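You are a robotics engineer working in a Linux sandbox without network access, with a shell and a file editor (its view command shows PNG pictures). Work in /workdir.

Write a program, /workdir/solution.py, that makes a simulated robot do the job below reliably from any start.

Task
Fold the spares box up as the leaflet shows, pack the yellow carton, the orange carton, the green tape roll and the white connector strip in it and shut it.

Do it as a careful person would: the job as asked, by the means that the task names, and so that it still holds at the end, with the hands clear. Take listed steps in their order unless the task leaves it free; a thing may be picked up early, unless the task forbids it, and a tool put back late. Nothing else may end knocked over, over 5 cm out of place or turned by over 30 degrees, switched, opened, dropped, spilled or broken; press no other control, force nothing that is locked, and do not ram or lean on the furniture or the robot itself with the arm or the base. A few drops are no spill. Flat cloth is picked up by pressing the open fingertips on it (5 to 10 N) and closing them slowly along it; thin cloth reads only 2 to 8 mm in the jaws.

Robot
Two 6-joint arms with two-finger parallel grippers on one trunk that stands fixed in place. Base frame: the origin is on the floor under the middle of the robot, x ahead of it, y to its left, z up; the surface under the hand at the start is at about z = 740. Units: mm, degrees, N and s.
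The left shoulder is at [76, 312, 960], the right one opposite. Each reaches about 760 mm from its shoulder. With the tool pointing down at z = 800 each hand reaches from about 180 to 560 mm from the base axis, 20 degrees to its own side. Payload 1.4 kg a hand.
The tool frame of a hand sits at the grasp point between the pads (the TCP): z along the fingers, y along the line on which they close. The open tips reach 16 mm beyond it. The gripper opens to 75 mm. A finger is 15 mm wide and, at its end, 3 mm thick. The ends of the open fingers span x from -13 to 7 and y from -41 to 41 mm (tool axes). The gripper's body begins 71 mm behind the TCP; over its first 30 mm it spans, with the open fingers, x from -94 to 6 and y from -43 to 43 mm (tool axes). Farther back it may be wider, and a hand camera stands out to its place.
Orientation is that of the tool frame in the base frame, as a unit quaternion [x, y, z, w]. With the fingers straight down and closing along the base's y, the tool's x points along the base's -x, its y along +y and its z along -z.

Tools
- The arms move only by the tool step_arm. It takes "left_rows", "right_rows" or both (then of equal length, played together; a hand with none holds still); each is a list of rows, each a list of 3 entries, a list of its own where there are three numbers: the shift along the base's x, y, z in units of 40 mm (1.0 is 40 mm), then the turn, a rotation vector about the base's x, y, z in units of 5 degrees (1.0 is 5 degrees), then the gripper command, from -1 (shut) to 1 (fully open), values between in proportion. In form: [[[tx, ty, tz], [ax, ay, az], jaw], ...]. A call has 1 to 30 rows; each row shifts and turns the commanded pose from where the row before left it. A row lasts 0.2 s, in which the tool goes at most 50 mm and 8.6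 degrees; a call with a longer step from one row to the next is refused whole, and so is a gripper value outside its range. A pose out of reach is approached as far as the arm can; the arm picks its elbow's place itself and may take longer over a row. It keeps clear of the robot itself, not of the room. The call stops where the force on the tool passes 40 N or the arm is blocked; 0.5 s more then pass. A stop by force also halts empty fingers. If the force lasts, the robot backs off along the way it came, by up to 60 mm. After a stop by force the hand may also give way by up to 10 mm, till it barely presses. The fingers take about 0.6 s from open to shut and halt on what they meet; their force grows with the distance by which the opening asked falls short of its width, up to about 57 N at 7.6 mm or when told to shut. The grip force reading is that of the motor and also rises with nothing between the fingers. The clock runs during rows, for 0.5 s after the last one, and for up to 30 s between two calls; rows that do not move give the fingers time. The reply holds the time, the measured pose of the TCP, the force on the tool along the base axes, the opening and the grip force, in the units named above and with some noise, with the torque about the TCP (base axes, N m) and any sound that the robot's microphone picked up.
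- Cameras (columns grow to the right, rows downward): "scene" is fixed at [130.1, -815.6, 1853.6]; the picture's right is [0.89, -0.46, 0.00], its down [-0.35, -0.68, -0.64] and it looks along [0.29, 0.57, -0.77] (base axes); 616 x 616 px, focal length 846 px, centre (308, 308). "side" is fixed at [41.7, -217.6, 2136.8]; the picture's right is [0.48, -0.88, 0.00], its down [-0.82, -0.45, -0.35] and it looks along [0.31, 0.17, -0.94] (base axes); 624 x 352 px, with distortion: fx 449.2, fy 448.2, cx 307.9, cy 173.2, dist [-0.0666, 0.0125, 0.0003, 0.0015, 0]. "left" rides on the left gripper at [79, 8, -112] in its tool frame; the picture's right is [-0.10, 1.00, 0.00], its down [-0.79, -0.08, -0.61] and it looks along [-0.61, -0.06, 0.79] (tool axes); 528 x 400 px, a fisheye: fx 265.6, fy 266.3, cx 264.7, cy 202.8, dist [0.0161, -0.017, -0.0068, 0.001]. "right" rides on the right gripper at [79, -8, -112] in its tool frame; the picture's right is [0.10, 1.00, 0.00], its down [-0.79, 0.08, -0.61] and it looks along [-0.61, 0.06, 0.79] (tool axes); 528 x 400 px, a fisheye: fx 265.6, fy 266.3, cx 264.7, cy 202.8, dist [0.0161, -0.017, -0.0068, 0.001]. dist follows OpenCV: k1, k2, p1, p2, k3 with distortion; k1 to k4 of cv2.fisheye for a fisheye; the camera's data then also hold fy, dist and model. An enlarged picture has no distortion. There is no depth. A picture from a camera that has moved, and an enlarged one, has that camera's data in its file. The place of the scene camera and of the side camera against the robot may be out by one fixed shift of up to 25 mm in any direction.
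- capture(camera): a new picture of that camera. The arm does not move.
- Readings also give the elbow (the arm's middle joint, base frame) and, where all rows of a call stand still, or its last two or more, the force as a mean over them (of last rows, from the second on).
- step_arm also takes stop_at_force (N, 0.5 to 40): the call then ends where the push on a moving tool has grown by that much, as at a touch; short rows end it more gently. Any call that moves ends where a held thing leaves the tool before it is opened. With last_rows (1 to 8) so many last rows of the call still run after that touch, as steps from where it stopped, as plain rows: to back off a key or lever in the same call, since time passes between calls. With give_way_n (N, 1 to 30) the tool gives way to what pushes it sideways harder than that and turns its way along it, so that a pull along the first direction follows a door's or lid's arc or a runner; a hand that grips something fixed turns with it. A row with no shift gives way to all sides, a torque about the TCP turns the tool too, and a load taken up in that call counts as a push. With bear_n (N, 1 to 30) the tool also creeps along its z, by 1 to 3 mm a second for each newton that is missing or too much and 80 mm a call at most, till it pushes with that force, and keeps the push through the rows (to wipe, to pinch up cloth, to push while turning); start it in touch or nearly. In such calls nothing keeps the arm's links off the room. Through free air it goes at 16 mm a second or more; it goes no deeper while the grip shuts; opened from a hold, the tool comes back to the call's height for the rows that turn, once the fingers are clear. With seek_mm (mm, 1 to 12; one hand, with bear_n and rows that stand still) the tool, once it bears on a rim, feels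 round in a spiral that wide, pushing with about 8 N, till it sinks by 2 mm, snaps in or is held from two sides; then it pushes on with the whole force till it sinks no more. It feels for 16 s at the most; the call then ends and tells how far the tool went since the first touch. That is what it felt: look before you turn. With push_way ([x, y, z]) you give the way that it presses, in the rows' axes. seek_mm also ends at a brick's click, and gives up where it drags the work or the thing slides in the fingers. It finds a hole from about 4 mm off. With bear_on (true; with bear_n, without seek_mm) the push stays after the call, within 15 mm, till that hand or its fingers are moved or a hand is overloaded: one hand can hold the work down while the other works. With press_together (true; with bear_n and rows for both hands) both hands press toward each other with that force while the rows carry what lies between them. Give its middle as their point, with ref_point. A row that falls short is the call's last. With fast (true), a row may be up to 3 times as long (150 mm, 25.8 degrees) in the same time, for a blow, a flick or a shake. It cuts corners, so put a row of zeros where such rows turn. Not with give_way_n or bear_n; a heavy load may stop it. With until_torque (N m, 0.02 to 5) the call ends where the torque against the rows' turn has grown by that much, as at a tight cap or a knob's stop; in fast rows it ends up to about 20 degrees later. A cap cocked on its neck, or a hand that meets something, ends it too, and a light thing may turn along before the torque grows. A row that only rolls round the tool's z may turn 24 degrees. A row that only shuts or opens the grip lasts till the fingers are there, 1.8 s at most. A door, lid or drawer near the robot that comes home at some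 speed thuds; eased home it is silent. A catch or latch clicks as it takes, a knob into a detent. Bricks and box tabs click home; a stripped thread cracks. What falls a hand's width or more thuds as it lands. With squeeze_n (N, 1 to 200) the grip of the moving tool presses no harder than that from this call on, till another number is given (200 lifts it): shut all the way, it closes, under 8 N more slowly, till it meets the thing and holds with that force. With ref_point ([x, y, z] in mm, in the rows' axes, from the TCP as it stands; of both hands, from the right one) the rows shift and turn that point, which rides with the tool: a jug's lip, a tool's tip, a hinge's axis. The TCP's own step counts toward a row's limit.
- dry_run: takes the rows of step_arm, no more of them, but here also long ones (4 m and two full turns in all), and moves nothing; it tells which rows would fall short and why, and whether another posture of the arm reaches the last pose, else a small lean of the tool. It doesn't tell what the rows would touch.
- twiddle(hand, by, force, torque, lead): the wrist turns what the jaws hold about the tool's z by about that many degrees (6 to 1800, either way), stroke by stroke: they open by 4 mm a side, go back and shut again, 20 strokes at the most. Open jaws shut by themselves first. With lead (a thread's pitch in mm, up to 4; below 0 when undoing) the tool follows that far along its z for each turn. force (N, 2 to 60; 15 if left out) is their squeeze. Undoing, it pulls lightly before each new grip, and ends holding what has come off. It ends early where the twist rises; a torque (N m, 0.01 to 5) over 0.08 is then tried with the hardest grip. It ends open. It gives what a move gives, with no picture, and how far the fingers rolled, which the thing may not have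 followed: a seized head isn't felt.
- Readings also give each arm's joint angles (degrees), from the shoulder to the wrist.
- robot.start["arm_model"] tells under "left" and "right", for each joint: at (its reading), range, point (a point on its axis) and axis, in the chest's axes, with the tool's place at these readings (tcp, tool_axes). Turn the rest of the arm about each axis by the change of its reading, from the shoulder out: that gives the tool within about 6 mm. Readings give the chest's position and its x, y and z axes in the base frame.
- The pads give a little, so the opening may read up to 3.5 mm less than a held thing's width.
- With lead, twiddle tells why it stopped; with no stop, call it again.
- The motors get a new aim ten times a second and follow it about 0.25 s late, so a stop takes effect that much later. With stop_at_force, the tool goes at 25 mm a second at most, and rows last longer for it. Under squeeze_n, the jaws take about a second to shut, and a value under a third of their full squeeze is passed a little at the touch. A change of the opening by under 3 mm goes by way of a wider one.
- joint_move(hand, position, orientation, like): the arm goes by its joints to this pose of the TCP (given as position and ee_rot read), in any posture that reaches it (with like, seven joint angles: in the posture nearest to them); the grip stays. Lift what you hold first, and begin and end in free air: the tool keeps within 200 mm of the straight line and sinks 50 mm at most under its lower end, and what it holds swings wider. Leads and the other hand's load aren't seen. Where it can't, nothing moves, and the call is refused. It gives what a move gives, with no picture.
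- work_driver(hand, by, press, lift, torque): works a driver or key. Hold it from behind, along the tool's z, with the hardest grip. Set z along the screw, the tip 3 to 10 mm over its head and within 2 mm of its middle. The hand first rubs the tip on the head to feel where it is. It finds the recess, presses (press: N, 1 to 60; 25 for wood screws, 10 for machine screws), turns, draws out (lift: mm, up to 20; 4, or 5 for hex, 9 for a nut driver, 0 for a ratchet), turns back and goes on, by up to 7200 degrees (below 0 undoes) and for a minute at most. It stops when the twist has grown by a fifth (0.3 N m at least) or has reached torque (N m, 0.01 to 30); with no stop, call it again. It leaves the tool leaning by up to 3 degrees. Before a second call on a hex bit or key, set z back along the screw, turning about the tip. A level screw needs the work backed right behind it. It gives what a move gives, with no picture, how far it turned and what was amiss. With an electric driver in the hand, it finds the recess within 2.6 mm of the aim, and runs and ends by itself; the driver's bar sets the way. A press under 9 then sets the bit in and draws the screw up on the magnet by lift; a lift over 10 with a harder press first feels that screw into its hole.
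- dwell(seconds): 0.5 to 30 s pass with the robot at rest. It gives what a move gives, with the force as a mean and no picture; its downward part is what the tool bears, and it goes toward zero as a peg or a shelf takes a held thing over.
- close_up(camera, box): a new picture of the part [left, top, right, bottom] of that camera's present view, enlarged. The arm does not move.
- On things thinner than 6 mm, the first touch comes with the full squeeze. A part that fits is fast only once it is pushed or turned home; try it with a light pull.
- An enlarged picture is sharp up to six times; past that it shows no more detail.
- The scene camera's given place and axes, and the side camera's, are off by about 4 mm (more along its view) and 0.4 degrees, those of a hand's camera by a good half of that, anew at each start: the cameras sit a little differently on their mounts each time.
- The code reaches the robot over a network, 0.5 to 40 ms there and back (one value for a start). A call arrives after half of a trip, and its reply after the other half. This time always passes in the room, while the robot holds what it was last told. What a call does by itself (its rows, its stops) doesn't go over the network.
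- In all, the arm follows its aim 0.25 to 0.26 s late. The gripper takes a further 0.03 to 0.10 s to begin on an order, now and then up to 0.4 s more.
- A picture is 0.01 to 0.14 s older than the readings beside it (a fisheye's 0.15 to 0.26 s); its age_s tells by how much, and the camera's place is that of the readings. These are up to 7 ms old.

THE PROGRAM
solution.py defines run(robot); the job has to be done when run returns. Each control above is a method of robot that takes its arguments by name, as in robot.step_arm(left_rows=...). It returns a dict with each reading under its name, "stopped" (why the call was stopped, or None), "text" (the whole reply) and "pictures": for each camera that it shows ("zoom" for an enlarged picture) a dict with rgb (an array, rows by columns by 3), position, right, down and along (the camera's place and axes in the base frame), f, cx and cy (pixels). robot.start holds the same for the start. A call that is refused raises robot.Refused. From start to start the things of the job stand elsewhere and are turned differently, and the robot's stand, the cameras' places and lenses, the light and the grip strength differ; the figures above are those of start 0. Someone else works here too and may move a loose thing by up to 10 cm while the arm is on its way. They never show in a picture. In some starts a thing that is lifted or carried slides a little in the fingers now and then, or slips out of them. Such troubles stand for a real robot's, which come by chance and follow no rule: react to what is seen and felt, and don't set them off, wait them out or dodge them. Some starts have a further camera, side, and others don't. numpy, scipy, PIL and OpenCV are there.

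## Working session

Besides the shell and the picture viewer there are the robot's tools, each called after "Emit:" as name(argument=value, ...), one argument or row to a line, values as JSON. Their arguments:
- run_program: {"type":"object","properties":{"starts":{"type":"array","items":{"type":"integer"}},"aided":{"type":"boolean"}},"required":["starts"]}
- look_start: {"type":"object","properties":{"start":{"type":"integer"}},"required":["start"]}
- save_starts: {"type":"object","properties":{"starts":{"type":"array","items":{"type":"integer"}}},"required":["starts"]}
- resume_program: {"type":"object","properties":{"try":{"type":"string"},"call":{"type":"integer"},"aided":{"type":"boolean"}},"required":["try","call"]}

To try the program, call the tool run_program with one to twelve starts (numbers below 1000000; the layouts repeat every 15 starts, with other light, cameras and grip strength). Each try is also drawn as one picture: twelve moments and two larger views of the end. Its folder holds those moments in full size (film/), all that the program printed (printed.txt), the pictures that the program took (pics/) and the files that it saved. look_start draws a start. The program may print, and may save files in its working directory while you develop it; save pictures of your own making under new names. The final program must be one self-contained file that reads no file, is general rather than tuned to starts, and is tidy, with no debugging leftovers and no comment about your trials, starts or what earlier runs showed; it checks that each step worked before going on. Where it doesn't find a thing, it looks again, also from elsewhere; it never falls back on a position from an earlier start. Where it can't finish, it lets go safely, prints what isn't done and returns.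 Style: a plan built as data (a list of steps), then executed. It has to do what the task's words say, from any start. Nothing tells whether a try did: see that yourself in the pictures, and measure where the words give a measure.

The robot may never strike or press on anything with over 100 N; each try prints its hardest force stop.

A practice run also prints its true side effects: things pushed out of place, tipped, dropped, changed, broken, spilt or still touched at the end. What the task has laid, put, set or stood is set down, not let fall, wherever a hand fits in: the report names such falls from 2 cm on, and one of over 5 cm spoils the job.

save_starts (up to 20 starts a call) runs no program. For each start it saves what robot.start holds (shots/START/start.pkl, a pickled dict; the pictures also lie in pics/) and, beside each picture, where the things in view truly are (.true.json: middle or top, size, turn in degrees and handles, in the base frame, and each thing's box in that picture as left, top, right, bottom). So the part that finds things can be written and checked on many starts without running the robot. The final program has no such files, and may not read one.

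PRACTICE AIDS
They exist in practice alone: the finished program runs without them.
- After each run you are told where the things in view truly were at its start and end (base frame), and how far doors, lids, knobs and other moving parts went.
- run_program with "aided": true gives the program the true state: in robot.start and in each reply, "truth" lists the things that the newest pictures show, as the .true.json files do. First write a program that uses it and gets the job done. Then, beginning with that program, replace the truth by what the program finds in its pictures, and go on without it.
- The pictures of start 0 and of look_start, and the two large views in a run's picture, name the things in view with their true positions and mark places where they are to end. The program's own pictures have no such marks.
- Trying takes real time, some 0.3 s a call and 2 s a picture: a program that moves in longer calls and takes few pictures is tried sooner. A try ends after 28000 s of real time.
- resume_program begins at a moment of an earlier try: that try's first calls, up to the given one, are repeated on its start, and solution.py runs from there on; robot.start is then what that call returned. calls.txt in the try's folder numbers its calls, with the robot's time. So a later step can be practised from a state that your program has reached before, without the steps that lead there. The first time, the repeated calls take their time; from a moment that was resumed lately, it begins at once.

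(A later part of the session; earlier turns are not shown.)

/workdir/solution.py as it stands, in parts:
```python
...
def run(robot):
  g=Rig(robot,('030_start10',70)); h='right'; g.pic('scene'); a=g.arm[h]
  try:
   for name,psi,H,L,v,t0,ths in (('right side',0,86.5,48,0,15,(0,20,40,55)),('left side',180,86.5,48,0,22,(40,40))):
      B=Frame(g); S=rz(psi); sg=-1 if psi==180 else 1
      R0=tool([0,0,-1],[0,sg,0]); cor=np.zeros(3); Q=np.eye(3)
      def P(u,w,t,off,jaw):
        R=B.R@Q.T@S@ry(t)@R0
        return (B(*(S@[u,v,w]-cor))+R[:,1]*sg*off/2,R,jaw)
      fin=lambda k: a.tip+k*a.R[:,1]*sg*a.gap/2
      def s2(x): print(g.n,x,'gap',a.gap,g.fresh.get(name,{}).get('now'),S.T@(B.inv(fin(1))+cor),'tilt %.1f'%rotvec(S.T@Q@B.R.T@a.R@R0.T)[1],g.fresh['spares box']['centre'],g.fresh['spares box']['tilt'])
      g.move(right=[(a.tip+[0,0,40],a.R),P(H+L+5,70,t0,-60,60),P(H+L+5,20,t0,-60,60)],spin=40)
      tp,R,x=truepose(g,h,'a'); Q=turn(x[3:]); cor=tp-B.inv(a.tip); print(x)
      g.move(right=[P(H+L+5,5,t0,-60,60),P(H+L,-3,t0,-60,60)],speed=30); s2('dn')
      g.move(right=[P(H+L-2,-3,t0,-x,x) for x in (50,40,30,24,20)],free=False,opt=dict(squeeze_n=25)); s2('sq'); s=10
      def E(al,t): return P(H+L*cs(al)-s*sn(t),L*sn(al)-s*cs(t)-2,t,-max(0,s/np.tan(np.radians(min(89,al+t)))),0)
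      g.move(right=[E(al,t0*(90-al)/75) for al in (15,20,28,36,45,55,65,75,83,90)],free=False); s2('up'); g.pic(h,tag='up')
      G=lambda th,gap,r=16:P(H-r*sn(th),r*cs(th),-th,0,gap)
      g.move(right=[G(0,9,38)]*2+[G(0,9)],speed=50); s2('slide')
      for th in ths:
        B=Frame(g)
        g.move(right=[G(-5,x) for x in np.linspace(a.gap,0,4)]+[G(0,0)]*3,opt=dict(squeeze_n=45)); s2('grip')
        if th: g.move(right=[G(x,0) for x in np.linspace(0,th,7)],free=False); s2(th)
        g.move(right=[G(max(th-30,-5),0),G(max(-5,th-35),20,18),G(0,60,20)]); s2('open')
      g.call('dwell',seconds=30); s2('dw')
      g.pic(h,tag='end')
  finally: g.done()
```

```bash
cd /workdir; cat dev/mot.py dev/kin.py dev/col.py
```

```text
import pickle,cv2
from kin import *
from col import *
np.set_printoptions(precision=1,suppress=True,linewidth=200)
FRIC=np.array([.40,1.5,.95,1.1,1.05,1.0])
TIP=np.array([0,0,16.])
def rotvec(R): return Rot.from_matrix(R).as_rotvec(degrees=True)
def turn(v): return Rot.from_rotvec(v,degrees=True).as_matrix()
class Arm:
    def __init__(s,name,r):
        s.name=name; s.read(r); s.sync(); s.jaw=1. if s.gap>70 else s.gap/37.5-1
        if s.gap<1: s.jaw=-1.
    def read(s,r):
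        h=s.name
        s.q=np.delete(np.array(r[h+'_joint angles']),2)
        s.R=fk(h,s.q)[1]; s.tcp=np.array(r[h+'_position']); s.q=ik(h,s.tcp,s.R)[0]
        s.tip=s.tcp+s.R@TIP; s.gap=r[h+'_finger_gap']; s.force=np.array(r[h+'_force'])
    def sync(s):
        s.qd=s.q.copy(); s.qc=s.q.copy(); s.way=np.zeros(6); s.extra=np.zeros(6); s.goal=(s.tip.copy(),s.R.copy())
class Rig:
    def __init__(s,robot,resume=None):
        robot.rig=s; s.robot=robot; s.log=[]; s.n=0; s.states={}
        s.arm={h:Arm(h,robot.start) for h in SIDE} if not resume else None
        if resume:
            st=pickle.load(open(f'/workdir/runs/{resume[0]}/states.pkl','rb')); s.n=resume[1]
            s.states={k:v for k,v in st.items() if k<=s.n}; s.arm=pickle.loads(st[s.n])
        s.truth={}; s.note(robot.start)
    def note(s,r):
        s.fresh={t['name'].replace('spares box ',''):t for t in r.get('truth',[])}; s.truth.update(s.fresh)
    def call(s,name,**k):
        r=getattr(s.robot,name)(**k); s.n+=1; s.note(r)
        if 'left_position' in r:
            for a in s.arm.values(): a.read(r)
            x=[l for l in r['text'].split('\n') if not l.startswith(('left_','right_','chest','time')) and 'joints allow' not in l and 'stops so far' not in l and 'stopped in' not in l]
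            if x or r['stopped']: print('   !!',s.n,r['stopped'],x)
        s.states[s.n]=pickle.dumps(s.arm)
        return r
    def done(s):
        pickle.dump(s.states,open('states.pkl','wb')); pickle.dump(s.log,open('log.pkl','wb'))
    def pic(s,cam,box=None,tag=None):
        r=s.call('close_up',camera=cam,box=[int(b) for b in box]) if box is not None else s.call('capture',camera=cam)
        p=r['pictures']['zoom' if box is not None else cam]; p['cam']=cam
        q=dict(p); q['rgb']=cv2.imencode('.jpg',p['rgb'][...,::-1],[1,95])[1]
        s.log.append(dict(n=s.n,tag=tag,pic=q,truth=s.fresh,arm={h:dict(a.__dict__) for h,a in s.arm.items()}))
        if tag: cv2.imwrite(f'v{s.n:04d}_{tag}.jpg',p['rgb'][...,::-1])
        return p
    def send(s,seq,jaws,**k):
        seq={h:list(v)+[v[-1]]*2 for h,v in seq.items()}; jaws={h:list(v)+[v[-1]]*2 for h,v in jaws.items()}
        rows={h:[] for h in seq}; last={h:s.arm[h].qc for h in seq}; qs=[]
        for i in range(len(next(iter(seq.values())))):
            m=1
            for h in seq:
                (p0,R0,_),(p1,R1,_)=fk(h,last[h]),fk(h,seq[h][i])
                m=max(m,int(np.ceil(max(np.linalg.norm(p1-p0)/47,np.linalg.norm(rotvec(R1@R0.T))/8))))
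            for j in range(m):
                qs.append({})
                for h in seq:
                    a,b=(last[h]+(seq[h][i]-last[h])*t/m for t in (j,j+1))
                    (p0,R0,_),(p1,R1,_)=fk(h,a),fk(h,b); qs[-1][h]=b
                    rows[h].append([((p1-p0)/40).tolist(),(rotvec(R1@R0.T)/5).tolist(),float(jaws[h][i])])
            last={h:seq[h][i] for h in seq}
        for x in qs[::-2]:
            c=clear(*[v for h,a in s.arm.items() for v in (x[h]-a.extra if h in x else a.q,max(a.gap,37.5*(a.jaw+1)))])
            if c<4: raise ValueError(f'arms meet {c}')
            for h in x:
                if shelf(h,x[h],s.arm[h].gap)<2: raise ValueError('shelf')
        for i in range(0,len(qs),30):
            for h in seq: s.arm[h].qc=qs[min(i+30,len(qs))-1][h]
            r=s.call('step_arm',**{h+'_rows':rows[h][i:i+30] for h in seq},**k)
            if 'out of reach' in r['text']: raise ValueError('short')
            if r['stopped']:
                for h in seq: s.arm[h].sync()
                break
        return r
    def move(s,speed=120,spin=30,settle=0,free=True,load=None,opt={},**paths):
        """paths: hand=[(tip,R,gap),...]"""
        n=len(next(iter(paths.values()))); seq={h:[] for h in paths}; jaws={h:[] for h in paths}
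        for h in paths:
            if free: s.arm[h].qd=s.arm[h].q.copy(); s.arm[h].extra=np.zeros(6)
        for i in range(n):
            m=max(max(np.linalg.norm(w[i][0]-s.arm[h].goal[0])/speed,np.linalg.norm(rotvec(w[i][1]@s.arm[h].goal[1].T))/spin) for h,w in paths.items())
            m=max(1,int(np.ceil(m/.2)))
            for h,w in paths.items():
                a=s.arm[h]; (p0,R0),(p1,R1)=a.goal,w[i][:2]; v=rotvec(R1@R0.T)
                j0=a.jaw; j1=j0 if len(w[i])<3 or w[i][2] is None else w[i][2]/37.5-1
                for t in np.arange(1,m+1)/m:
                    R=turn(v*t)@R0; q,room=ik(h,p0+(p1-p0)*t-R@TIP,R)
                    if room<1 or (q<LO+1.5).any() or (q>HI-1.5).any(): raise ValueError(f'reach {h} {p1} {q} {room}')
                    d=q-a.qd; mv=np.abs(d)>.12
                    a.way=np.where(mv,np.sign(d),a.way); a.qd=np.where(mv,q,a.qd)
                    if load and h in load: a.extra=load_offset(h,q,p0+(p1-p0)*t+R@load[h][1],np.array(load[h][0],float))
                    seq[h].append(q+a.way*FRIC+a.extra); jaws[h].append(j0+(j1-j0)*t)
                a.goal=(np.array(p1,float),R1); a.jaw=j1
        r=s.send(seq,jaws,**opt)
        if settle: s.settle(list(paths),settle)
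        return r
    def settle(s,hands,tol=1.,n=4):
        for _ in range(n):
            seq={}
            for h in hands:
                a=s.arm[h]
                if np.linalg.norm(a.tip-a.goal[0])<tol: continue
                q=ik(h,a.goal[0]-a.goal[1]@TIP,a.goal[1])[0]; e=q-a.q
                mv=np.abs(e)>[.08,.08,.1,.15,.2,.5]; same=np.sign(e)==a.way
                a.extra=np.where(mv,np.where(same,a.extra+e,-.15*np.sign(e)*FRIC),a.extra); a.way=np.where(mv,np.sign(e),a.way)
                seq[h]=[q+a.way*FRIC+a.extra]
            if not seq: break
            s.send(seq,{h:[s.arm[h].jaw] for h in seq})
    def show(s,t,h):
        a=s.arm[h]; print(s.n,t,h,'tip',a.tip,'err',a.tip-a.goal[0],'rot',rotvec(a.R@a.goal[1].T),'F',a.force,'gap',a.gap)
    def angles(s,t=''):
        b=s.fresh.get('spares box',{})
        print(s.n,t,b.get('centre'),b.get('yaw'),b.get('tilt'),' '.join(''.join(w[0] for w in n.split())+'=%d'%v['now'] for n,v in sorted(s.fresh.items()) if 'now' in v))
def project(p,P):
    d=np.asarray(P,float)-p['position']; x,y,z=d@p['right'],d@p['down'],d@p['along']
    if p.get('model')=='fisheye':
        r=np.hypot(x,y)+1e-9; t=np.arctan2(r,z); k=p['dist']; t2=t*t
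        g=t*(1+t2*(k[0]+t2*(k[1]+t2*(k[2]+t2*k[3]))))/r; x,y=x*g,y*g
    else:
        x,y=x/z,y/z
        if p.get('model')=='radial':
            k=p['dist']; r2=x*x+y*y; g=1+k[0]*r2+k[1]*r2*r2; x,y=x*g,y*g
    return np.stack([x*p['f']+p['cx'],y*p.get('fy',p['f'])+p['cy']],-1)
def zbox(p,P,rad):
    c=project(p,P); H,W=p['rgb'].shape[:2]; r=rad*p['f']/((np.asarray(P)-p['position'])@p['along']); r=min(r,H/2); rw=r*W/H
    c=np.clip(c,[rw,r],[W-rw,H-r]); return [c[0]-rw,c[1]-r,c[0]+rw,c[1]+r]
KP=np.array([80,80,80,10,10,10.])
def tool(z,x):
    z=np.array(z,float); z/=np.linalg.norm(z); x=np.array(x,float); x=x-z*(x@z); x/=np.linalg.norm(x)
    return np.stack([x,np.cross(z,x),z],1)
def push(g,h,F,n=3):
    a=g.arm[h]; q=ik(h,a.goal[0]-a.goal[1]@TIP,a.goal[1])[0]
    e=np.degrees(jac(h,q).T@np.r_[F,np.cross(a.goal[1]@TIP/1000,F)]/KP); a.extra=e
    q1=q+a.way*FRIC+e
    g.send({h:[a.qc+(q1-a.qc)*t/n for t in range(1,n+1)]},{h:[a.jaw]*n})
class Frame:
    def __init__(s,g):
        b=g.truth['spares box']; s.c=np.array([*b['centre'][:2],740.]); s.R=rz(b['yaw'])
    def __call__(s,u,v,w): return s.c+s.R@[u,v,w]
    def inv(s,p): return s.R.T@(p-s.c)
def ptjac(h,q,pt):
    J=jac(h,q); r=(pt-fk(h,q)[0])
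    return (J[:3]*1000+np.cross(J[3:].T,r).T)*np.pi/180
def load_offset(h,q,pt,F): return np.degrees(ptjac(h,q,pt).T@F*57.3/1000/KP)
def reach(h,tip,R,m=4):
    q,room=ik(h,tip-R@TIP,R); return q if room>m and (q>LO+m).all() and (q<HI-m).all() else None
def best_hold(h,tip,others,maxtilt=35):
    o='left' if h=='right' else 'right'; tree=cKDTree(np.concatenate([cloud(o,ik(o,p-R@TIP,R)[0],g) for p,R,g in others])); best=(-1e9,)
    for ax in range(-40,41,10):
        for ay in range(-40,41,10):
            for r in range(-150,151,30):
                R=turn([ax,ay,0])@rz(r)@DOWN; q=reach(h,tip,R,8)
                if np.hypot(ax,ay)>maxtilt or q is None or reach(h,tip+[0,0,70],R) is None: continue
                c=tree.query(cloud(h,q,0)[::2],distance_upper_bound=70)[0].min(); best=max(best,(min(c,60)-.5*np.hypot(ax,ay)-.03*abs(q[5]),c,ax,ay,r))
    print('hold',best); return turn([*best[2:4],0])@rz(best[4])@DOWN
def force(a,pt=None):
    e=a.qc-a.q; J=ptjac(a.name,a.q,a.tip if pt is None else pt)*57.3/1000; w=1/(FRIC*KP)
    return np.linalg.lstsq(J.T*w[:,None],np.radians(e)*KP*w,rcond=None)[0]
def states(run): return {k:pickle.loads(v) for k,v in pickle.load(open(f'/workdir/runs/{run}/states.pkl','rb')).items()}
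import numpy as np
from scipy.spatial.transform import Rotation as Rot
def rx(a): return Rot.from_euler('x',a,degrees=True).as_matrix()
def ry(a): return Rot.from_euler('y',a,degrees=True).as_matrix()
def rz(a): return Rot.from_euler('z',a,degrees=True).as_matrix()
DOWN=np.diag([-1.,1,-1])
SIDE={'left':1,'right':-1}
LO=np.array([-148,-88,2,-88,2,-118.]);HI=np.array([173,118,175,88,178,118.])
def ik(hand,p,R):
    s=SIDE[hand]
    w=p-44*R[:,0]-166.3*R[:,2]-np.array([60,300*s,960.])
    az=np.degrees(np.arctan2(w[1],w[0]))
    phi,b,c=Rot.from_matrix(rz(-az)@R@DOWN).as_euler('YXZ',degrees=True)
    r=np.hypot(w[0],w[1])-20+74*np.sin(np.radians(phi)); z=w[2]+74*np.cos(np.radians(phi))
    d=np.hypot(r,z); L1,L2=264,252.24
    ce=(d*d-L1*L1-L2*L2)/(2*L1*L2)
    e=np.arccos(np.clip(ce,-1,1))
    q2=np.degrees(np.arctan2(r,z)-np.arctan2(L2*np.sin(e),L1+L2*np.cos(e)))
    q3=np.degrees(e)+13.76
    q4=phi-q2-q3+180
    q=np.array([-s*az,q2,q3,q4,90+s*b,s*c])
    return q,516.24-d
def fk(hand,q):
    s=SIDE[hand]; R=rz(-s*q[0]); p=np.array([60,300*s,960.])+R@[20,0,0]; pts=[p]
    R=R@ry(q[1]); p=p+R@[0,0,264]; pts.append(p)
    R=R@ry(q[2]-90); p=p+R@[245,0,60]; pts.append(p)
    R=R@ry(q[3]-90); p=p+R@[0,0,-74]; pts.append(p)
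    R=R@rx(s*(q[4]-90))@rz(s*q[5])@DOWN
    return p+R@[44,0,166.3],R,pts
def jac(h,q):
    p,R,_=fk(h,q);J=[]
    for i in range(6):
        d=np.zeros(6);d[i]=0.01
        p2,R2,_=fk(h,q+d);J.append(np.r_[(p2-p)/1000,Rot.from_matrix(R2@R.T).as_rotvec()]/np.radians(.01))
    return np.array(J).T
from kin import *
from scipy.spatial import cKDTree
def boxpts(lo,hi,d=12):
    ax=[np.linspace(a,b,max(2,int((b-a)/d)+1)) for a,b in zip(lo,hi)]
    P=np.stack(np.meshgrid(*ax),-1).reshape(-1,3); return P[((P==lo)|(P==hi)).any(1)]
def cyl(a,b,r,d=14):
    a,b=np.array(a,float),np.array(b,float); z=(b-a)/np.linalg.norm(b-a); x=np.cross(z,[.3,.5,.8]); x/=np.linalg.norm(x); y=np.cross(z,x)
    t=np.linspace(0,2*np.pi,13)[:-1]; ring=r*(np.outer(np.cos(t),x)+np.outer(np.sin(t),y))
    return (np.linspace(a,b,int(np.linalg.norm(b-a)/d)+2)[:,None]+ring).reshape(-1,3)
def finger(d=5):
    P=[]
    for s in np.arange(0,81,d):
        x0=np.interp(s,[0,40,55,68,76,80],[-9,-42,-57,-75,-90,-94]); th=np.interp(s,[0,30,80],[3,7.5,22])
        for x in np.linspace(x0,6+s/40,int((7-x0)/d)+2): P+=[[x,0,16-s],[x,th,16-s]]
    return np.array(P)
FING=finger()
BODY=np.r_[boxpts([-94,-43,-92],[6,43,-68]),cyl([-44,0,-92],[-44,0,-200],29),cyl([-15,0,-124],[75,0,-124],6),boxpts([73,-18,-140],[103,18,-106])]
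WR=np.r_[boxpts([30,-30,-35],[100,30,38]),cyl([0,-35,74],[0,35,74],33),boxpts([-10,-35,20],[60,35,74])]
def cloud(h,q,gap,parts=False):
    p,R,pts=fk(h,q); s=SIDE[h]; R4=rz(-s*q[0])@ry(q[1]+q[2]+q[3]-180)
    f=FING+[0,gap/2,0]
    L=[np.r_[f,f*[1,-1,1]]@R.T+p,BODY@R.T+p,WR@R4.T+pts[3],cyl(pts[1],pts[2],35,20),cyl(pts[0],pts[1],40,25)]
    return L if parts else np.concatenate(L)
def clear(ql,gl,qr,gr): return cKDTree(cloud('left',ql,gl)).query(cloud('right',qr,gr))[0].min()
def shelf(h,q,gap):
    P=np.concatenate(cloud(h,q,gap,True)[:3]); return np.hypot(np.maximum(P[:,0]-172,0),np.maximum(abs(P[:,2]-845)-30,0)).min()
```

```bash
cd /workdir; cat dev/vis.py dev/mock.py dev/exp_p1.py dev/sheet.py
```

```text
from mot import *
T=2.8
def mirror(P): return [(-u,v) for u,v in P][::-1]
def both(P): return P+mirror(P)
PAN={'base':(None,None,None,both([(86.5,-81.5),(86.5,81.5)])),
 'fw':('base',(0,-81.5),(-1,0),both([(87.2,-130),(87.2,-81.5)])),
 'wt':('fw',(0,-130),(-1,0),both([(83.7,-137),(83.7,-130)])),
 'iw':('wt',(0,-137),(-1,0),both([(29.8,-182.3),(32.5,-185.3),(62,-185.3),(64.8,-182.3),(80.3,-182.3),(83.5,-137)])),
 'bw':('base',(0,81.5),(1,0),both([(86.5,81.5),(86.5,129.7)])),
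 'l':('bw',(0,129.7),(1,0),both([(82.7,129.7),(82.7,283)])),
 'lf':('l',(0,283),(1,0),both([(77,283),(66,322)]))}
for n,s in (('r',1),('l',-1)):
    m=(lambda P:P) if s>0 else mirror
    PAN[n+'s']=('base',(86.5*s,0),(0,-s),m([(86.5,-78.5),(134.5,-78.5),(134.5,78.5),(86.5,78.5)]))
    PAN[n+'fe']=(n+'s',(111*s,-78.3),(-1,0),m([(89.3,-78.3),(89.3,-138),(122.3,-138),(132.2,-118.5),(132.2,-78.3)]))
    PAN[n+'be']=(n+'s',(111*s,78.3),(1,0),m([(89.7,78.3),(132.6,78.3),(132.6,114.5),(122.5,133.5),(89.7,133.5)]))
    PAN[n+'lw']=('l',(81.5*s,206),(0,-s),m([(81.5,136),(90,138),(96.5,142.5),(102.5,149),(111,161),(122,180),(122,262),(81.5,276)]))
SLOTS=[[(29.3,-77.5),(29.3,-73),(65.5,-73),(65.5,-77.5)]]; SLOTS.append(mirror(SLOTS[0]))
def frames(ang):
    F={'base':(np.eye(3),np.array([0,0,T/2]))}
    for n,(par,p,ax,_) in PAN.items():
        if par:
            R,t=F[par]; Q=turn(np.array([*ax,0.])*ang.get(n,0)); p=np.array([*p,0.]); F[n]=(R@Q,t+R@(p-Q@p))
    return F
def inside(poly,P):
    a=np.array(poly,float); b=np.roll(a,-1,0); x,y=P[:,0,None],P[:,1,None]
    return ((((a[:,1]>y)!=(b[:,1]>y))&(x<a[:,0]+(y-a[:,1])*(b[:,0]-a[:,0])/(b[:,1]-a[:,1]+1e-9))).sum(1)%2)==1
def samples(step=5):
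    out={}
    for n,v in PAN.items():
        S=[]
        for poly in [v[3]]+(SLOTS if n=='base' else []):
            a=np.array(poly,float)
            for p,q in zip(a,np.roll(a,-1,0)):
                L=np.linalg.norm(q-p); d=(q-p)/L; k=int(L/step)
                S+=[[*(p+d*L*(i+.5)/k),0,*d,0] for i in range(k)]
        S=np.array(S); o=S[:,:2]+S[:,[4,3]]*[1,-1]*.5
        free=~np.any([inside(w[3],o)&(m!=n) for m,w in PAN.items()],0)
        out[n]=(S[:,:3],S[:,3:],free)
    return out
SAM=samples()
def campose(p): return np.stack([p['right'],p['down'],p['along']],1).astype(float),np.array(p['position'],float)
def withpose(p,R,c): return dict(p,right=R[:,0],down=R[:,1],along=R[:,2],position=c)
def outline(p,ang,im=None,S=1,col=(255,0,0)):
    im=cv2.resize(p['rgb'],None,fx=S,fy=S,interpolation=cv2.INTER_CUBIC) if im is None else im
    for n,(R,t) in frames(ang).items():
        sg=np.sign((p['position']-t)@R[:,2]); a=np.array(PAN[n][3]); a=np.concatenate([np.linspace(x,y,12) for x,y in zip(a,np.roll(a,-1,0))])
        x=(project(p,np.c_[a,np.full(len(a),sg*T/2)]@R.T+t)+.5)*S-.5
        cv2.polylines(im,[np.clip(x*16,-1e6,1e6).astype('i4')],True,col,1,cv2.LINE_AA,4)
    return im
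def fit_flat(p,pivot,ranges=(30,20,12,7,4,3,2),sig=(10,6)):
    """p in box frame. returns corrected p, (Q,t)"""
    rgb=cv2.GaussianBlur(p['rgb'].astype('f4'),(0,0),.7); red=rgb[...,0]; rg=(rgb[...,0]-rgb[...,1])/(rgb[...,0]+rgb[...,1]+30)
    P=np.concatenate([s[0][s[2]] for s in SAM.values()])+[0,0,T]; D=np.concatenate([s[1][s[2]] for s in SAM.values()])
    R0,c0=campose(p); x=np.zeros(6)
    def cam(x): Q=turn(x[3:]); return withpose(p,Q@R0,pivot+Q@(c0-pivot)+x[:3])
    for r in ranges:
        c=cam(x); a=project(c,P); d=project(c,P+D*.5)-a; n=d[:,::-1]*[-1,1]; n/=np.linalg.norm(n,axis=1)[:,None]
        s=np.arange(-r-3,r+3.01,.5); X=(a[:,None]+n[:,None]*s[:,None]).astype('f4')
        I=cv2.remap(red,X[...,0],X[...,1],cv2.INTER_LINEAR,borderMode=cv2.BORDER_REPLICATE); C=cv2.remap(rg,X[...,0],X[...,1],cv2.INTER_LINEAR)
        G=(I[:,5:-7]-I[:,7:-5])/(I[:,:-12]+20)*(C[:,:-12]>.05)*((C[:,12:]<-.03)|(r<4)&(C[:,9:-3]<.08)); ss=s[6:-6]
        k=np.clip((G*np.exp(-.5*(ss/r)**2)).argmax(1),1,len(ss)-2); i=np.arange(len(k)); g0,g1,g2=G[i,k-1],G[i,k],G[i,k+1]
        off=ss[k]+.25*np.clip((g2-g0)/(2*g1-g0-g2+1e-6),-1,1); ok=g1>.04
        J=np.stack([((project(cam(x+e*.01),P)-a)*n).sum(1)/.01 for e in np.eye(6)],1)[ok]; off=off[ok]
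        W0=np.diag(np.repeat(1/np.array(sig,float)**2,3)); dx=np.zeros(6)
        for sc in np.geomspace(r,max(.5,r/8),8):
            w=1/(1+((off-J@dx)/sc)**2)**2/max(sc,1)**2/4
            dx=np.linalg.solve(J.T*w@J+W0,J.T*w@off-W0@x)
        x+=dx
    res=off-J@dx
    return cam(x),x,int((abs(res)<1).sum()),len(res),np.median(abs(res))
def tobox(p,c,yaw):
    R,pos=campose(p); return withpose(p,rz(-yaw)@R,rz(-yaw)@(pos-[c[0],c[1],740]))
def load(run):
    L=pickle.load(open(f'/workdir/runs/{run}/log.pkl','rb'))
    for l in L: l['pic']['rgb']=cv2.imdecode(l['pic']['rgb'],1)[...,::-1].copy()
    return L
def truepose(g,h,tag=None):
    a=g.arm[h]; p=g.pic(h,tag=tag); b=g.truth['spares box']; B=Frame(g); piv=B.inv(a.tcp)
    c,x,n,m,r=fit_flat(tobox(p,b['centre'],b['yaw']),piv)
    R=turn(x[3:])@B.R.T@a.R
    return piv+x[:3]+R@TIP,R,x
import sys,os,json,glob,runpy; sys.path.insert(0,'/workdir/dev')
import mot,vis
from mot import *
class Mock:
    def __init__(s,st,res=None):
        s.start=pickle.load(open(f'/workdir/shots/{st}/start.pkl','rb')); T={}
        for f in glob.glob(f'/workdir/shots/{st}/pics/*.true.json'):
            for t in json.load(open(f))['things']: T[t['name']]=t
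        s.q={h:Arm(h,s.start).q for h in SIDE}; s.qc=dict(s.q); s.gap={h:75 for h in SIDE}
        if res:
            A=pickle.loads(pickle.load(open(f'/workdir/runs/{res[0]}/states.pkl','rb'))[res[1]])
            s.q={h:A[h].q for h in SIDE}; s.qc={h:A[h].qc for h in SIDE}
            for l in pickle.load(open(f'/workdir/runs/{res[0]}/log.pkl','rb')):
                if l['n']<=res[1]: T.update({t['name']:t for t in l['truth'].values()})
        s.start['truth']=list(T.values())
    def step_arm(s,**k):
        r=dict(stopped=None,text='time',truth=s.start['truth'])
        for h in SIDE:
            for t,a,j in k.get(h+'_rows',[]):
                p,R,_=fk(h,s.qc[h]); q,room=ik(h,p+np.array(t)*40,turn(np.array(a)*5)@R); s.qc[h]=q; s.gap[h]=(j+1)*37.5
                if room<0 or (q<LO).any() or (q>HI).any(): print('CMD OUT',h,q,room)
                q=q-s.rig.arm[h].extra; s.q[h]=np.clip(s.q[h],q-FRIC,q+FRIC)
            r.update({h+'_joint angles':np.insert(s.q[h],2,0),h+'_position':fk(h,s.q[h])[0],h+'_finger_gap':s.gap[h],h+'_force':[0,0,0],h+'_gripper_force':0})
        return r
    def dwell(s,**k): return s.step_arm()
    def capture(s,camera): return dict(s.step_arm(),pictures=s.start['pictures'])
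    def close_up(s,camera,box): return dict(s.step_arm(),pictures={'zoom':s.start['pictures'][camera]})
import re
m=re.search(r"Rig\(robot,\('(\w+)',(\d+)\)",open('/workdir/solution.py').read()); res=(m[1],int(m[2])) if m else None
vis.fit_flat=lambda p,*a,**k:(p,np.zeros(6),0,0,0)
os.makedirs('/tmp/mock',exist_ok=True); os.chdir('/tmp/mock')
runpy.run_path('/workdir/solution.py')['run'](Mock(int(sys.argv[1]) if not res else int(res[0].split('start')[1]),res)); print('MOCK OK')
import sys
sys.path.insert(0,'/workdir/dev')
from vis import *
def run(robot):
  g=Rig(robot); h='right'; g.pic('scene'); a=g.arm[h]
  try:
   for name,psi,H,L,v in (('right side',0,86.5,48,0),('left side',180,86.5,48,0),('inner wall',-90,137,45.3,0)):
    for t0,N,F,sp in ((4,20,12,15),(5,25,18,15),(4.5,20,9,10),(3,25,22,30)):
      B=Frame(g); S=rz(psi); sg=-1 if psi==180 else 1
      sg=-1 if psi else 1; R0=tool([0,0,-1],[0,sg,0]); cor=np.zeros(3); Q=np.eye(3)
      def P(u,w,t,off,jaw):
        R=B.R@Q.T@S@ry(t)@R0
        return (B(*(S@[u,v,w]-cor))+R[:,1]*sg*off/2,R,jaw)
      fin=lambda k: a.tip+k*a.R[:,1]*sg*a.gap/2
      def sh(x):
        tp,R,X=truepose(g,h); f=tp+R[:,1]*sg*a.gap/2
        if x!='a': print(g.n,x,S.T@f,'gap',a.gap,'rot',rotvec(S.T@R@R0.T))
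        return f,R,X
      def s2(x): print(g.n,x,'gap',a.gap,g.fresh.get(name,{}).get('now'),S.T@(B.inv(fin(-1))+cor),'tilt %.1f'%rotvec(S.T@Q@B.R.T@a.R@R0.T)[1],g.fresh['spares box']['centre'])
      uo=H+L+2.5
      g.move(right=[(a.tip+[0,0,30],a.R),P(uo,60,t0,-75,75),P(uo,12,t0,-75,75)],settle=1,spin=40)
      f,R,x=sh('a'); Q=turn(x[3:]); cor=f-B.inv(fin(1))
      g.move(right=[P(uo+1,3,t0+2,-75,75)],settle=1)
      ld=lambda off,N=N:{h:([0,0,-N],np.array([0,-sg*off/2,0]))}
      g.move(right=[P(uo,-5,t0+2,-75,75)],free=False,speed=15)
      g.move(right=[P(uo,-3,t0+x,-75,75) for x in (2,2,1.5,1,.5,0)],free=False,load=ld(-75)); f,R,x=sh('p')
      g.move(right=[P(uo-1,-3,t0-.5*k,-(75-4*k),75-4*k) for k in range(1,7)],free=False,load=ld(0),opt=dict(squeeze_n=F)); s2('sq'); gp=a.gap
      ui=(S.T@(B.inv(fin(-1))+cor))[0]
      g.move(right=[P(ui,0,-x,gp,0) for x in np.arange(0,12.1,sp/5)],free=False,load=ld(gp)); s2('rot')
      if a.gap>30:
        g.move(right=[P(ui,0,-x,gp-2,0) for x in np.arange(15,31,5)],free=False,load=ld(gp,N*.9)); s2('rot')
      ok=a.gap>30; tt=30 if ok else 12
      g.move(right=[P(ui,0,-tt,70,70)]*3,free=False,load=ld(70,10)); g.move(right=[P(ui,0,-tt,70,70),P(ui,40,-tt,70,70)]); s2('rel')
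      if ok: break
  finally: g.done()
import sys,glob,cv2,numpy as np,os
# sheet.py [run] [pattern] [cols] [size]
run=sys.argv[1] if len(sys.argv)>1 and sys.argv[1]!='-' else os.path.basename(sorted(glob.glob('/workdir/runs/*'))[-1])
pat=sys.argv[2] if len(sys.argv)>2 else '*'; cols=int(sys.argv[3]) if len(sys.argv)>3 else 4; S=int(sys.argv[4]) if len(sys.argv)>4 else 400
fs=sorted(set(sum([glob.glob(f'/workdir/runs/{run}/v{p}.jpg') for p in pat.split(',')],[]))); ims=[cv2.imread(f) for f in fs]
H=max(int(S*i.shape[0]/i.shape[1]) for i in ims); cols=min(cols,len(fs))
W=np.zeros(((len(fs)+cols-1)//cols*H,cols*S,3),'u1')
for k,(f,i) in enumerate(zip(fs,ims)):
    i=cv2.resize(i,(S,int(S*i.shape[0]/i.shape[1])),interpolation=cv2.INTER_AREA); i=(255*(i/255.)**.75).astype('u1')
    cv2.putText(i,(f.split('/')[-2].split('start')[-1]+':' if '*' in run else '')+os.path.basename(f)[1:-4],(3,14),0,.45,(0,255,255),1); W[k//cols*H:k//cols*H+i.shape[0],k%cols*S:k%cols*S+S]=i
cv2.imwrite('/workdir/dev/a.png',W); print(len(fs),W.shape)
```

View /workdir/start0/pics/000_scene.png

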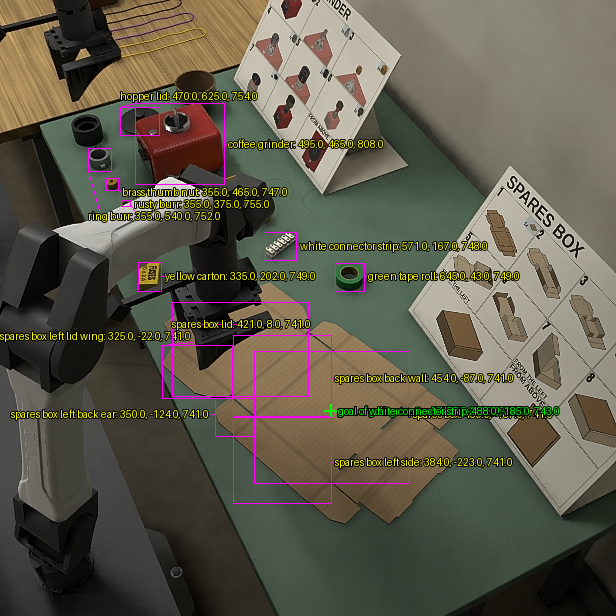

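```bash
cd /workdir; ls runs; ls runs/032_start10; ls runs/032_start10/film; cat runs/030_start10/printed.txt | head -60
```

```text
002_start0
003_start7
004_start13
005_start12
005_start13
005_start3
006_start3
007_start13
008_start9
009_start13
010_start13
011_start13
012_start13
013_start13
013_start3
014_start13
015_start13
016_start13
017_start13
018_start13
019_start13
020_start13
021_start13
022_start13
023_start9
024_start13
025_start13
026_start13
027_start13
028_start13
029_start10
030_start10
031_start10
032_start10
calls.txt
film
film.png
log.pkl
pics
printed.txt
solution.py
states.pkl
v0098_end.jpg
v0113_end.jpg
00_0s.png
01_19s.png
02_37s.png
03_51s.png
04_67s.png
05_85s.png
06_103s.png
07_119s.png
08_143s.png
09_163s.png
10_213s.png
11_260s.png
15 p [134.7   3.1  -2.8] gap 75.0 rot [0.4 4.8 0.2]
16 sq gap 58.4 0.2 [74.   1.1 -1.3] tilt 2.6 [403.0, -265.0, 741.0]
17 rot gap 7.0 2.5 [82.3 -0.3 -1.5] tilt -9.3 [408.0, -267.0, 741.0]
19 rel gap 70.2 2.5 [73.2 -1.7 39.7] tilt -12.0 [407.0, -267.0, 742.0]
33 p [136.7   0.5  -3.9] gap 74.8 rot [-0.2  4.9 -0. ]
34 sq gap 58.1 2.5 [75.1  1.  -5.7] tilt 3.2 [408.0, -267.0, 741.0]
35 rot gap 48.5 21.6 [82.  -0.8 -5. ] tilt -13.5 [408.0, -268.0, 741.0]
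36 rot gap 43.9 35.1 [72.1 -2.9 -5.9] tilt -28.2 [397.0, -267.0, 741.0]
38 rel gap 69.9 10.6 [78.3 -1.9 41.7] tilt -30.4 [396.0, -267.0, 741.0]
48 p [140.5   0.6  -0.8] gap 73.5 rot [-0.2  2.2 -0.8]
   !! 49 stopped in row 8 (right hand): the force on the tool passed its limit at 40 N (the readings are from after the stop); the commanded pose is now the measured one []
49 sq gap 53.4 0.1 [82.8  5.4  0.4] tilt 0.4 [393.0, -266.0, 741.0]
50 rot gap 48.3 14.0 [87.5  5.4 -0.9] tilt -12.9 [394.0, -266.0, 741.0]
51 rot gap 45.8 32.1 [87.2  4.   0.6] tilt -31.1 [394.0, -266.0, 741.0]
53 rel gap 69.7 11.2 [81.9  1.5 37.9] tilt -30.0 [394.0, -266.0, 741.0]
   !! 64 stopped in row 3 (right hand): the force on the tool passed its limit at 40 N (the readings are from after the stop); the commanded pose is now the measured one []
65 p [182.4  -8.5  -6.5] gap 73.8 rot [-0.1  6.1 -0.4]
66 sq gap 68.9 -0.1 [115.1  -4.9  -5.2] tilt 3.0 [394.0, -266.0, 741.0]
67 rot gap 63.8 10.1 [115.7  -4.1  -5.5] tilt -11.6 [394.0, -265.0, 742.0]
68 rot gap 34.7 -1.0 [121.6  -5.6  -7.4] tilt -28.4 [394.0, -266.0, 741.0]
70 rel gap 69.2 -1.0 [115.4  -0.6  38.2] tilt -29.7 [395.0, -265.0, 742.0]
```

```bash
cd /workdir; sed -i "s/('left side',180,86.5,48,0,22,(40,40))/('left side',180,86.5,48,0,10,(40,40))/; s/P(H+L+5,70,t0,-60,60)/P(H+L+5,70,0,-60,60)/" solution.py; python3 dev/mock.py 10 | tail -5
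```

```text
102 grip gap 0.0 11.2 [85.9 -0.  16.7] tilt -0.0 [394.0, -266.0, 742.0] 0
103 40 gap 0.0 11.2 [75.6 -0.  13. ] tilt -40.0 [394.0, -266.0, 742.0] 0
104 open gap 60.0 11.2 [115.9  -0.   20.7] tilt 0.0 [394.0, -266.0, 742.0] 0
105 dw gap 60.0 11.2 [115.9  -0.   20.7] tilt 0.0 [394.0, -266.0, 742.0] 0
MOCK OK
```

Emit:
resume_program(
  try="030_start10",
  call=70,
  aided=true,
)

```text
start 10: the program crashed; ended at 110 s after 3 calls; force stops 0; side effects: none; picture: runs/033_start10/film.png
truly, at the start (base frame, mm): spares box middle [406.0, -265.0, 741.0], turned -2.0 degrees; yellow carton middle [363.0, 164.0, 749.0], turned -159.0 degrees; spares box inside top [406.0, -264.0, 743.0], turned -2.0 degrees; orange carton middle [494.0, 104.0, 749.0], turned -81.0 degrees; green tape roll middle [266.0, -46.0, 749.0], turned -94.0 degrees; white connector strip middle [290.0, 187.0, 748.0], turned -113.0 degrees; coffee grinder middle [445.0, 465.0, 808.0], turned -90.0 degrees; ring burr middle [305.0, 540.0, 752.0], turned -90.0 degrees; brass thumb nut middle [305.0, 465.0, 747.0], turned -90.0 degrees; spares box left back ear middle [299.0, -156.0, 741.0], turned to 0.0 degrees (shut 90.0, open 0.0); rusty burr middle [305.0, 375.0, 755.0], turned -90.0 degrees; hopper lid middle [420.0, 625.0, 754.0], turned -90.0 degrees; spares box left lid wing middle [313.0, -52.0, 741.0], turned to 0.0 degrees (shut 90.0, open 0.0); spares box back wall middle [409.0, -160.0, 741.0], turned to -0.0 degrees (shut 90.0, open 0.0); spares box left side middle [295.0, -261.0, 741.0], turned to 0.0 degrees (shut 90.0, open 0.0); spares box lid middle [413.0, -59.0, 741.0], turned to 0.0 degrees (shut 90.0, open 0.0)
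truly, at the end (base frame, mm): spares box middle [395.0, -265.0, 742.0], turned -4.0 degrees; yellow carton middle [363.0, 164.0, 749.0], turned -159.0 degrees; spares box inside top [395.0, -263.0, 743.0], turned -4.0 degrees; orange carton middle [494.0, 104.0, 749.0], turned -81.0 degrees; green tape roll middle [263.0, -45.0, 749.0], turned -94.0 degrees; white connector strip middle [290.0, 187.0, 748.0], turned -113.0 degrees; spares box right side middle [505.0, -273.0, 746.0], turned to 10.6 degrees (shut 90.0, open 0.0); spares box right back ear middle [512.0, -168.0, 746.0], turned to 0.0 degrees (shut 90.0, open 0.0); spares box right front ear middle [497.0, -380.0, 746.0], turned to 0.1 degrees (shut 90.0, open 0.0); spares box back wall middle [402.0, -159.0, 742.0], turned to -0.0 degrees (shut 90.0, open 0.0); spares box front wall middle [387.0, -370.0, 742.0], turned to -0.0 degrees (shut 90.0, open 0.0); spares box wall top middle [385.0, -397.0, 742.0], turned to 5.4 degrees (shut 90.0, open 0.0); coffee grinder middle [445.0, 465.0, 808.0], turned -90.0 degrees; spares box inner wall middle [383.0, -424.0, 744.0], turned to -1.0 degrees (shut 90.0, open 0.0); ring burr middle [305.0, 540.0, 752.0], turned -90.0 degrees; spares box right lid wing middle [510.0, -63.0, 742.0], turned to 0.0 degrees (shut 90.0, open 0.0)
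truly, parts that move: spares box left back ear turns from 90 (shut) to 0 (open) degrees: 0 at the start, 0 to 0 on the way, 0 at the end; spares box left lid wing turns from 90 (shut) to 0 (open) degrees: 0 at the start, 0 to 0 on the way, 0 at the end; spares box back wall turns from 90 (shut) to 0 (open) degrees: -0 at the start, -0 to -0 on the way, -0 at the end; spares box left side turns from 90 (shut) to 0 (open) degrees: 0 at the start, 0 to 11.2 on the way, 11.2 at the end; spares box lid turns from 90 (shut) to 0 (open) degrees: 0 at the start, 0 to 0 on the way, 0 at the end; spares box wall top turns from 90 (shut) to 0 (open) degrees: 5.4 at the start, 5.4 to 5.4 on the way, 5.4 at the end; spares box inner wall turns from 90 (shut) to 0 (open) degrees: -1 at the start, -1 to -1 on the way, -1 at the end; spares box front wall turns from 90 (shut) to 0 (open) degrees: -0 at the start, -0 to -0 on the way, -0 at the end
[-1.6 -3.4 -1.2 -1.  -3.8  3.3]
Traceback (most recent call last):
  File "solution.py", line 18, in run
    g.move(right=[P(H+L+5,5,t0,-60,60),P(H+L,-3,t0,-60,60)],speed=30); s2('dn')
    ~~~~~~^^^^^^^^^^^^^^^^^^^^^^^^^^^^^^^^^^^^^^^^^^^^^^^^^^^^^^^^^^^
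  File "/workdir/dev/mot.py", line 88, in move
    if room<1 or (q<LO+1.5).any() or (q>HI-1.5).any(): raise ValueError(f'reach {h} {p1} {q} {room}')
                                                       ^^^^^^^^^^^^^^^^^^^^^^^^^^^^^^^^^^^^^^^^^^^^^^
ValueError: reach right [ 506.8 -267.4  756.1] [-2.4 73.9 37.9 86.9 87.6 94.3] 11.453513253905157
```

```bash
cd /workdir; sed -i "s/(('right side',0,86.5,48,0,15,(0,20,40,55)),('left side',180,86.5,48,0,10,(40,40)))/(('left side',180,86.5,48,0,15,(0,20,35,42)),('right side',0,86.5,48,0,5,(30,40,55)))/" solution.py; python3 dev/mock.py 10 | tail -3
```

```text
107 open gap 60.0 10.6 [117.2   0.   20.8] tilt -0.0 [394.0, -266.0, 742.0] 0
108 dw gap 60.0 10.6 [117.2   0.   20.8] tilt -0.0 [394.0, -266.0, 742.0] 0
MOCK OK
```

Emit:
resume_program(
  try="030_start10",
  call=70,
  aided=true,
)

```text
start 10: the program ran to its end; ended at 253 s after 39 calls; force stops 0; side effects: none; picture: runs/034_start10/film.png
truly, at the start (base frame, mm): spares box middle [406.0, -265.0, 741.0], turned -2.0 degrees; yellow carton middle [363.0, 164.0, 749.0], turned -159.0 degrees; spares box inside top [406.0, -264.0, 743.0], turned -2.0 degrees; orange carton middle [494.0, 104.0, 749.0], turned -81.0 degrees; green tape roll middle [266.0, -46.0, 749.0], turned -94.0 degrees; white connector strip middle [290.0, 187.0, 748.0], turned -113.0 degrees; coffee grinder middle [445.0, 465.0, 808.0], turned -90.0 degrees; ring burr middle [305.0, 540.0, 752.0], turned -90.0 degrees; brass thumb nut middle [305.0, 465.0, 747.0], turned -90.0 degrees; spares box left back ear middle [299.0, -156.0, 741.0], turned to 0.0 degrees (shut 90.0, open 0.0); rusty burr middle [305.0, 375.0, 755.0], turned -90.0 degrees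; hopper lid middle [420.0, 625.0, 754.0], turned -90.0 degrees; spares box left lid wing middle [313.0, -52.0, 741.0], turned to 0.0 degrees (shut 90.0, open 0.0); spares box back wall middle [409.0, -160.0, 741.0], turned to -0.0 degrees (shut 90.0, open 0.0); spares box left side middle [295.0, -261.0, 741.0], turned to 0.0 degrees (shut 90.0, open 0.0); spares box lid middle [413.0, -59.0, 741.0], turned to 0.0 degrees (shut 90.0, open 0.0)
truly, at the end (base frame, mm): spares box middle [416.0, -262.0, 741.0], turned -4.0 degrees; yellow carton middle [363.0, 164.0, 749.0], turned -159.0 degrees; spares box inside top [416.0, -260.0, 743.0], turned -4.0 degrees; orange carton middle [494.0, 104.0, 749.0], turned -81.0 degrees; green tape roll middle [263.0, -45.0, 749.0], turned -94.0 degrees; white connector strip middle [290.0, 187.0, 748.0], turned -113.0 degrees; spares box right side middle [526.0, -269.0, 745.0], turned to 9.5 degrees (shut 90.0, open 0.0); spares box right back ear middle [533.0, -164.0, 745.0], turned to 0.0 degrees (shut 90.0, open 0.0); spares box right front ear middle [519.0, -376.0, 745.0], turned to 0.0 degrees (shut 90.0, open 0.0); spares box back wall middle [423.0, -157.0, 741.0], turned to 0.0 degrees (shut 90.0, open 0.0); spares box front wall middle [410.0, -368.0, 742.0], turned to 0.0 degrees (shut 90.0, open 0.0); spares box wall top middle [408.0, -395.0, 742.0], turned to 5.4 degrees (shut 90.0, open 0.0); spares box inner wall middle [406.0, -422.0, 744.0], turned to -1.0 degrees (shut 90.0, open 0.0); coffee grinder middle [445.0, 465.0, 808.0], turned -90.0 degrees; ring burr middle [305.0, 540.0, 752.0], turned -90.0 degrees; spares box left side middle [306.0, -255.0, 746.0], turned to 11.6 degrees (shut 90.0, open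 0.0)
truly, parts that move: spares box left back ear turns from 90 (shut) to 0 (open) degrees: 0 at the start, 0 to 0.3 on the way, 0.3 at the end; spares box left lid wing turns from 90 (shut) to 0 (open) degrees: 0 at the start, 0 to 0.1 on the way, 0.1 at the end; spares box back wall turns from 90 (shut) to 0 (open) degrees: -0 at the start, -0 to 0.1 on the way, 0 at the end; spares box left side turns from 90 (shut) to 0 (open) degrees: 0 at the start, 0 to 11.6 on the way, 11.6 at the end; spares box lid turns from 90 (shut) to 0 (open) degrees: 0 at the start, 0 to 0 on the way, 0 at the end; spares box wall top turns from 90 (shut) to 0 (open) degrees: 5.4 at the start, 5.4 to 5.4 on the way, 5.4 at the end; spares box inner wall turns from 90 (shut) to 0 (open) degrees: -1 at the start, -1 to -1 on the way, -1 at the end; spares box front wall turns from 90 (shut) to 0 (open) degrees: -0 at the start, -0 to -0 on the way, 0 at the end
[-2.  -1.4 -5.6 -1.9  0.4  2.5]
74 dn gap 60.8 11.2 [141.3   0.1  -3.6] tilt 13.1 [395.0, -265.0, 742.0] 0
75 sq gap 21.2 11.2 [134.5  -0.8  -1.2] tilt 15.2 [395.0, -265.0, 742.0] 0
   !! 76 stopped in row 7 (right hand): the held thing left the tool; the commanded pose is now the measured one []
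76 up gap 0.0 11.6 [116.6   0.2  18.7] tilt 10.2 [420.0, -264.0, 741.0] 0
78 slide gap 8.5 11.6 [88.9  0.4 16.4] tilt 1.5 [420.0, -264.0, 741.0] 0
79 grip gap 0.0 11.6 [82.6  0.7 16.1] tilt 1.8 [420.0, -264.0, 741.0] 0
80 open gap 60.0 11.6 [107.3  -1.1  21.5] tilt 2.4 [420.0, -264.0, 741.0] 0
81 grip gap 0.0 11.6 [79.6 -0.4 17.5] tilt 2.0 [420.0, -264.0, 741.0] 0
82 20 gap 0.0 11.6 [73.8  0.5 18. ] tilt -17.4 [420.0, -264.0, 741.0] 0
83 open gap 60.0 11.6 [107.7  -1.1  21. ] tilt 1.9 [420.0, -264.0, 741.0] 0
84 grip gap 0.0 11.6 [79.8 -1.  16.6] tilt 2.1 [420.0, -264.0, 741.0] 0
85 35 gap 0.0 11.6 [68.6 -0.3 15.3] tilt -32.1 [420.0, -264.0, 741.0] 0
86 open gap 59.7 11.6 [117.6  -2.   24. ] tilt 0.5 [420.0, -264.0, 741.0] 0
87 grip gap 0.0 11.6 [79.5  0.9 17.7] tilt 2.0 [420.0, -264.0, 741.0] 0
88 42 gap 0.0 11.6 [67.5  0.5 14.7] tilt -39.3 [420.0, -264.0, 741.0] 0
89 open gap 59.7 11.6 [109.5  -1.1  21.3] tilt 2.4 [420.0, -264.0, 741.0] 0
90 dw gap 59.7 11.6 [110.2  -1.6  21.2] tilt 2.6 [420.0, -264.0, 741.0] 0
[-2.2 -5.5 -5.5 -1.4 -2.6  2.5]
94 dn gap 59.7 10.6 [144.9  -1.2   9. ] tilt 1.9 [420.0, -264.0, 741.0] 0
95 sq gap 21.0 10.4 [141.    1.5   2.7] tilt 2.6 [422.0, -264.0, 742.0] 0
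96 up gap 0.0 9.5 [92.6  0.5 33.9] tilt -1.6 [415.0, -262.0, 741.0] 0
98 slide gap 9.8 9.5 [98.3 -1.8 16.7] tilt -2.4 [415.0, -262.0, 741.0] 0
99 grip gap 0.1 9.5 [92.7 -1.  16.7] tilt -2.0 [415.0, -262.0, 741.0] 0
100 30 gap 0.1 9.5 [84.3 -1.2 14.6] tilt -31.9 [415.0, -262.0, 741.0] 0
101 open gap 59.9 9.5 [122.   -0.9  19.5] tilt -1.7 [415.0, -262.0, 741.0] 0
102 grip gap 0.0 9.5 [91.4 -0.2 18.6] tilt -1.9 [415.0, -262.0, 741.0] 0
103 40 gap 0.0 9.5 [80.2  1.6 13.2] tilt -41.7 [415.0, -262.0, 741.0] 0
104 open gap 60.2 9.5 [123.2  -1.2  22.1] tilt -2.3 [415.0, -262.0, 741.0] 0
105 grip gap 0.2 9.5 [94.1 -0.  18.6] tilt -2.0 [415.0, -262.0, 741.0] 0
106 55 gap 0.2 9.5 [75.9 -0.8  6.8] tilt -56.3 [416.0, -262.0, 741.0] 0
107 open gap 59.8 9.5 [123.6  -2.6  22.8] tilt -2.5 [416.0, -262.0, 741.0] 0
108 dw gap 59.8 9.5 [125.2  -3.7  22.4] tilt -2.5 [416.0, -262.0, 741.0] 0
```

Emit:
save_starts(
  starts=[15,16,17,18,19,20,21,22,23,24,25,26,27,28,29],
)

```text
shots/15: start.pkl, pics/000_scene.true.json, pics/000_right.true.json, pics/000_left.true.json, pics/000_side.true.json
shots/16: start.pkl, pics/000_scene.true.json, pics/000_right.true.json, pics/000_left.true.json, pics/000_side.true.json
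shots/17: start.pkl, pics/000_scene.true.json, pics/000_right.true.json, pics/000_left.true.json, pics/000_side.true.json
shots/18: start.pkl, pics/000_scene.true.json, pics/000_right.true.json, pics/000_left.true.json, pics/000_side.true.json
shots/19: start.pkl, pics/000_scene.true.json, pics/000_right.true.json, pics/000_left.true.json, pics/000_side.true.json
shots/20: start.pkl, pics/000_scene.true.json, pics/000_right.true.json, pics/000_left.true.json, pics/000_side.true.json
shots/21: start.pkl, pics/000_scene.true.json, pics/000_right.true.json, pics/000_left.true.json, pics/000_side.true.json
shots/22: start.pkl, pics/000_scene.true.json, pics/000_right.true.json, pics/000_left.true.json, pics/000_side.true.json
shots/23: start.pkl, pics/000_scene.true.json, pics/000_right.true.json, pics/000_left.true.json, pics/000_side.true.json
shots/24: start.pkl, pics/000_scene.true.json, pics/000_right.true.json, pics/000_left.true.json, pics/000_side.true.json
shots/25: start.pkl, pics/000_scene.true.json, pics/000_right.true.json, pics/000_left.true.json, pics/000_side.true.json
shots/26: start.pkl, pics/000_scene.true.json, pics/000_right.true.json, pics/000_left.true.json, pics/000_side.true.json
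shots/27: start.pkl, pics/000_scene.true.json, pics/000_right.true.json, pics/000_left.true.json, pics/000_side.true.json
shots/28: start.pkl, pics/000_scene.true.json, pics/000_right.true.json, pics/000_left.true.json, pics/000_side.true.json
shots/29: start.pkl, pics/000_scene.true.json, pics/000_right.true.json, pics/000_left.true.json, pics/000_side.true.json
```

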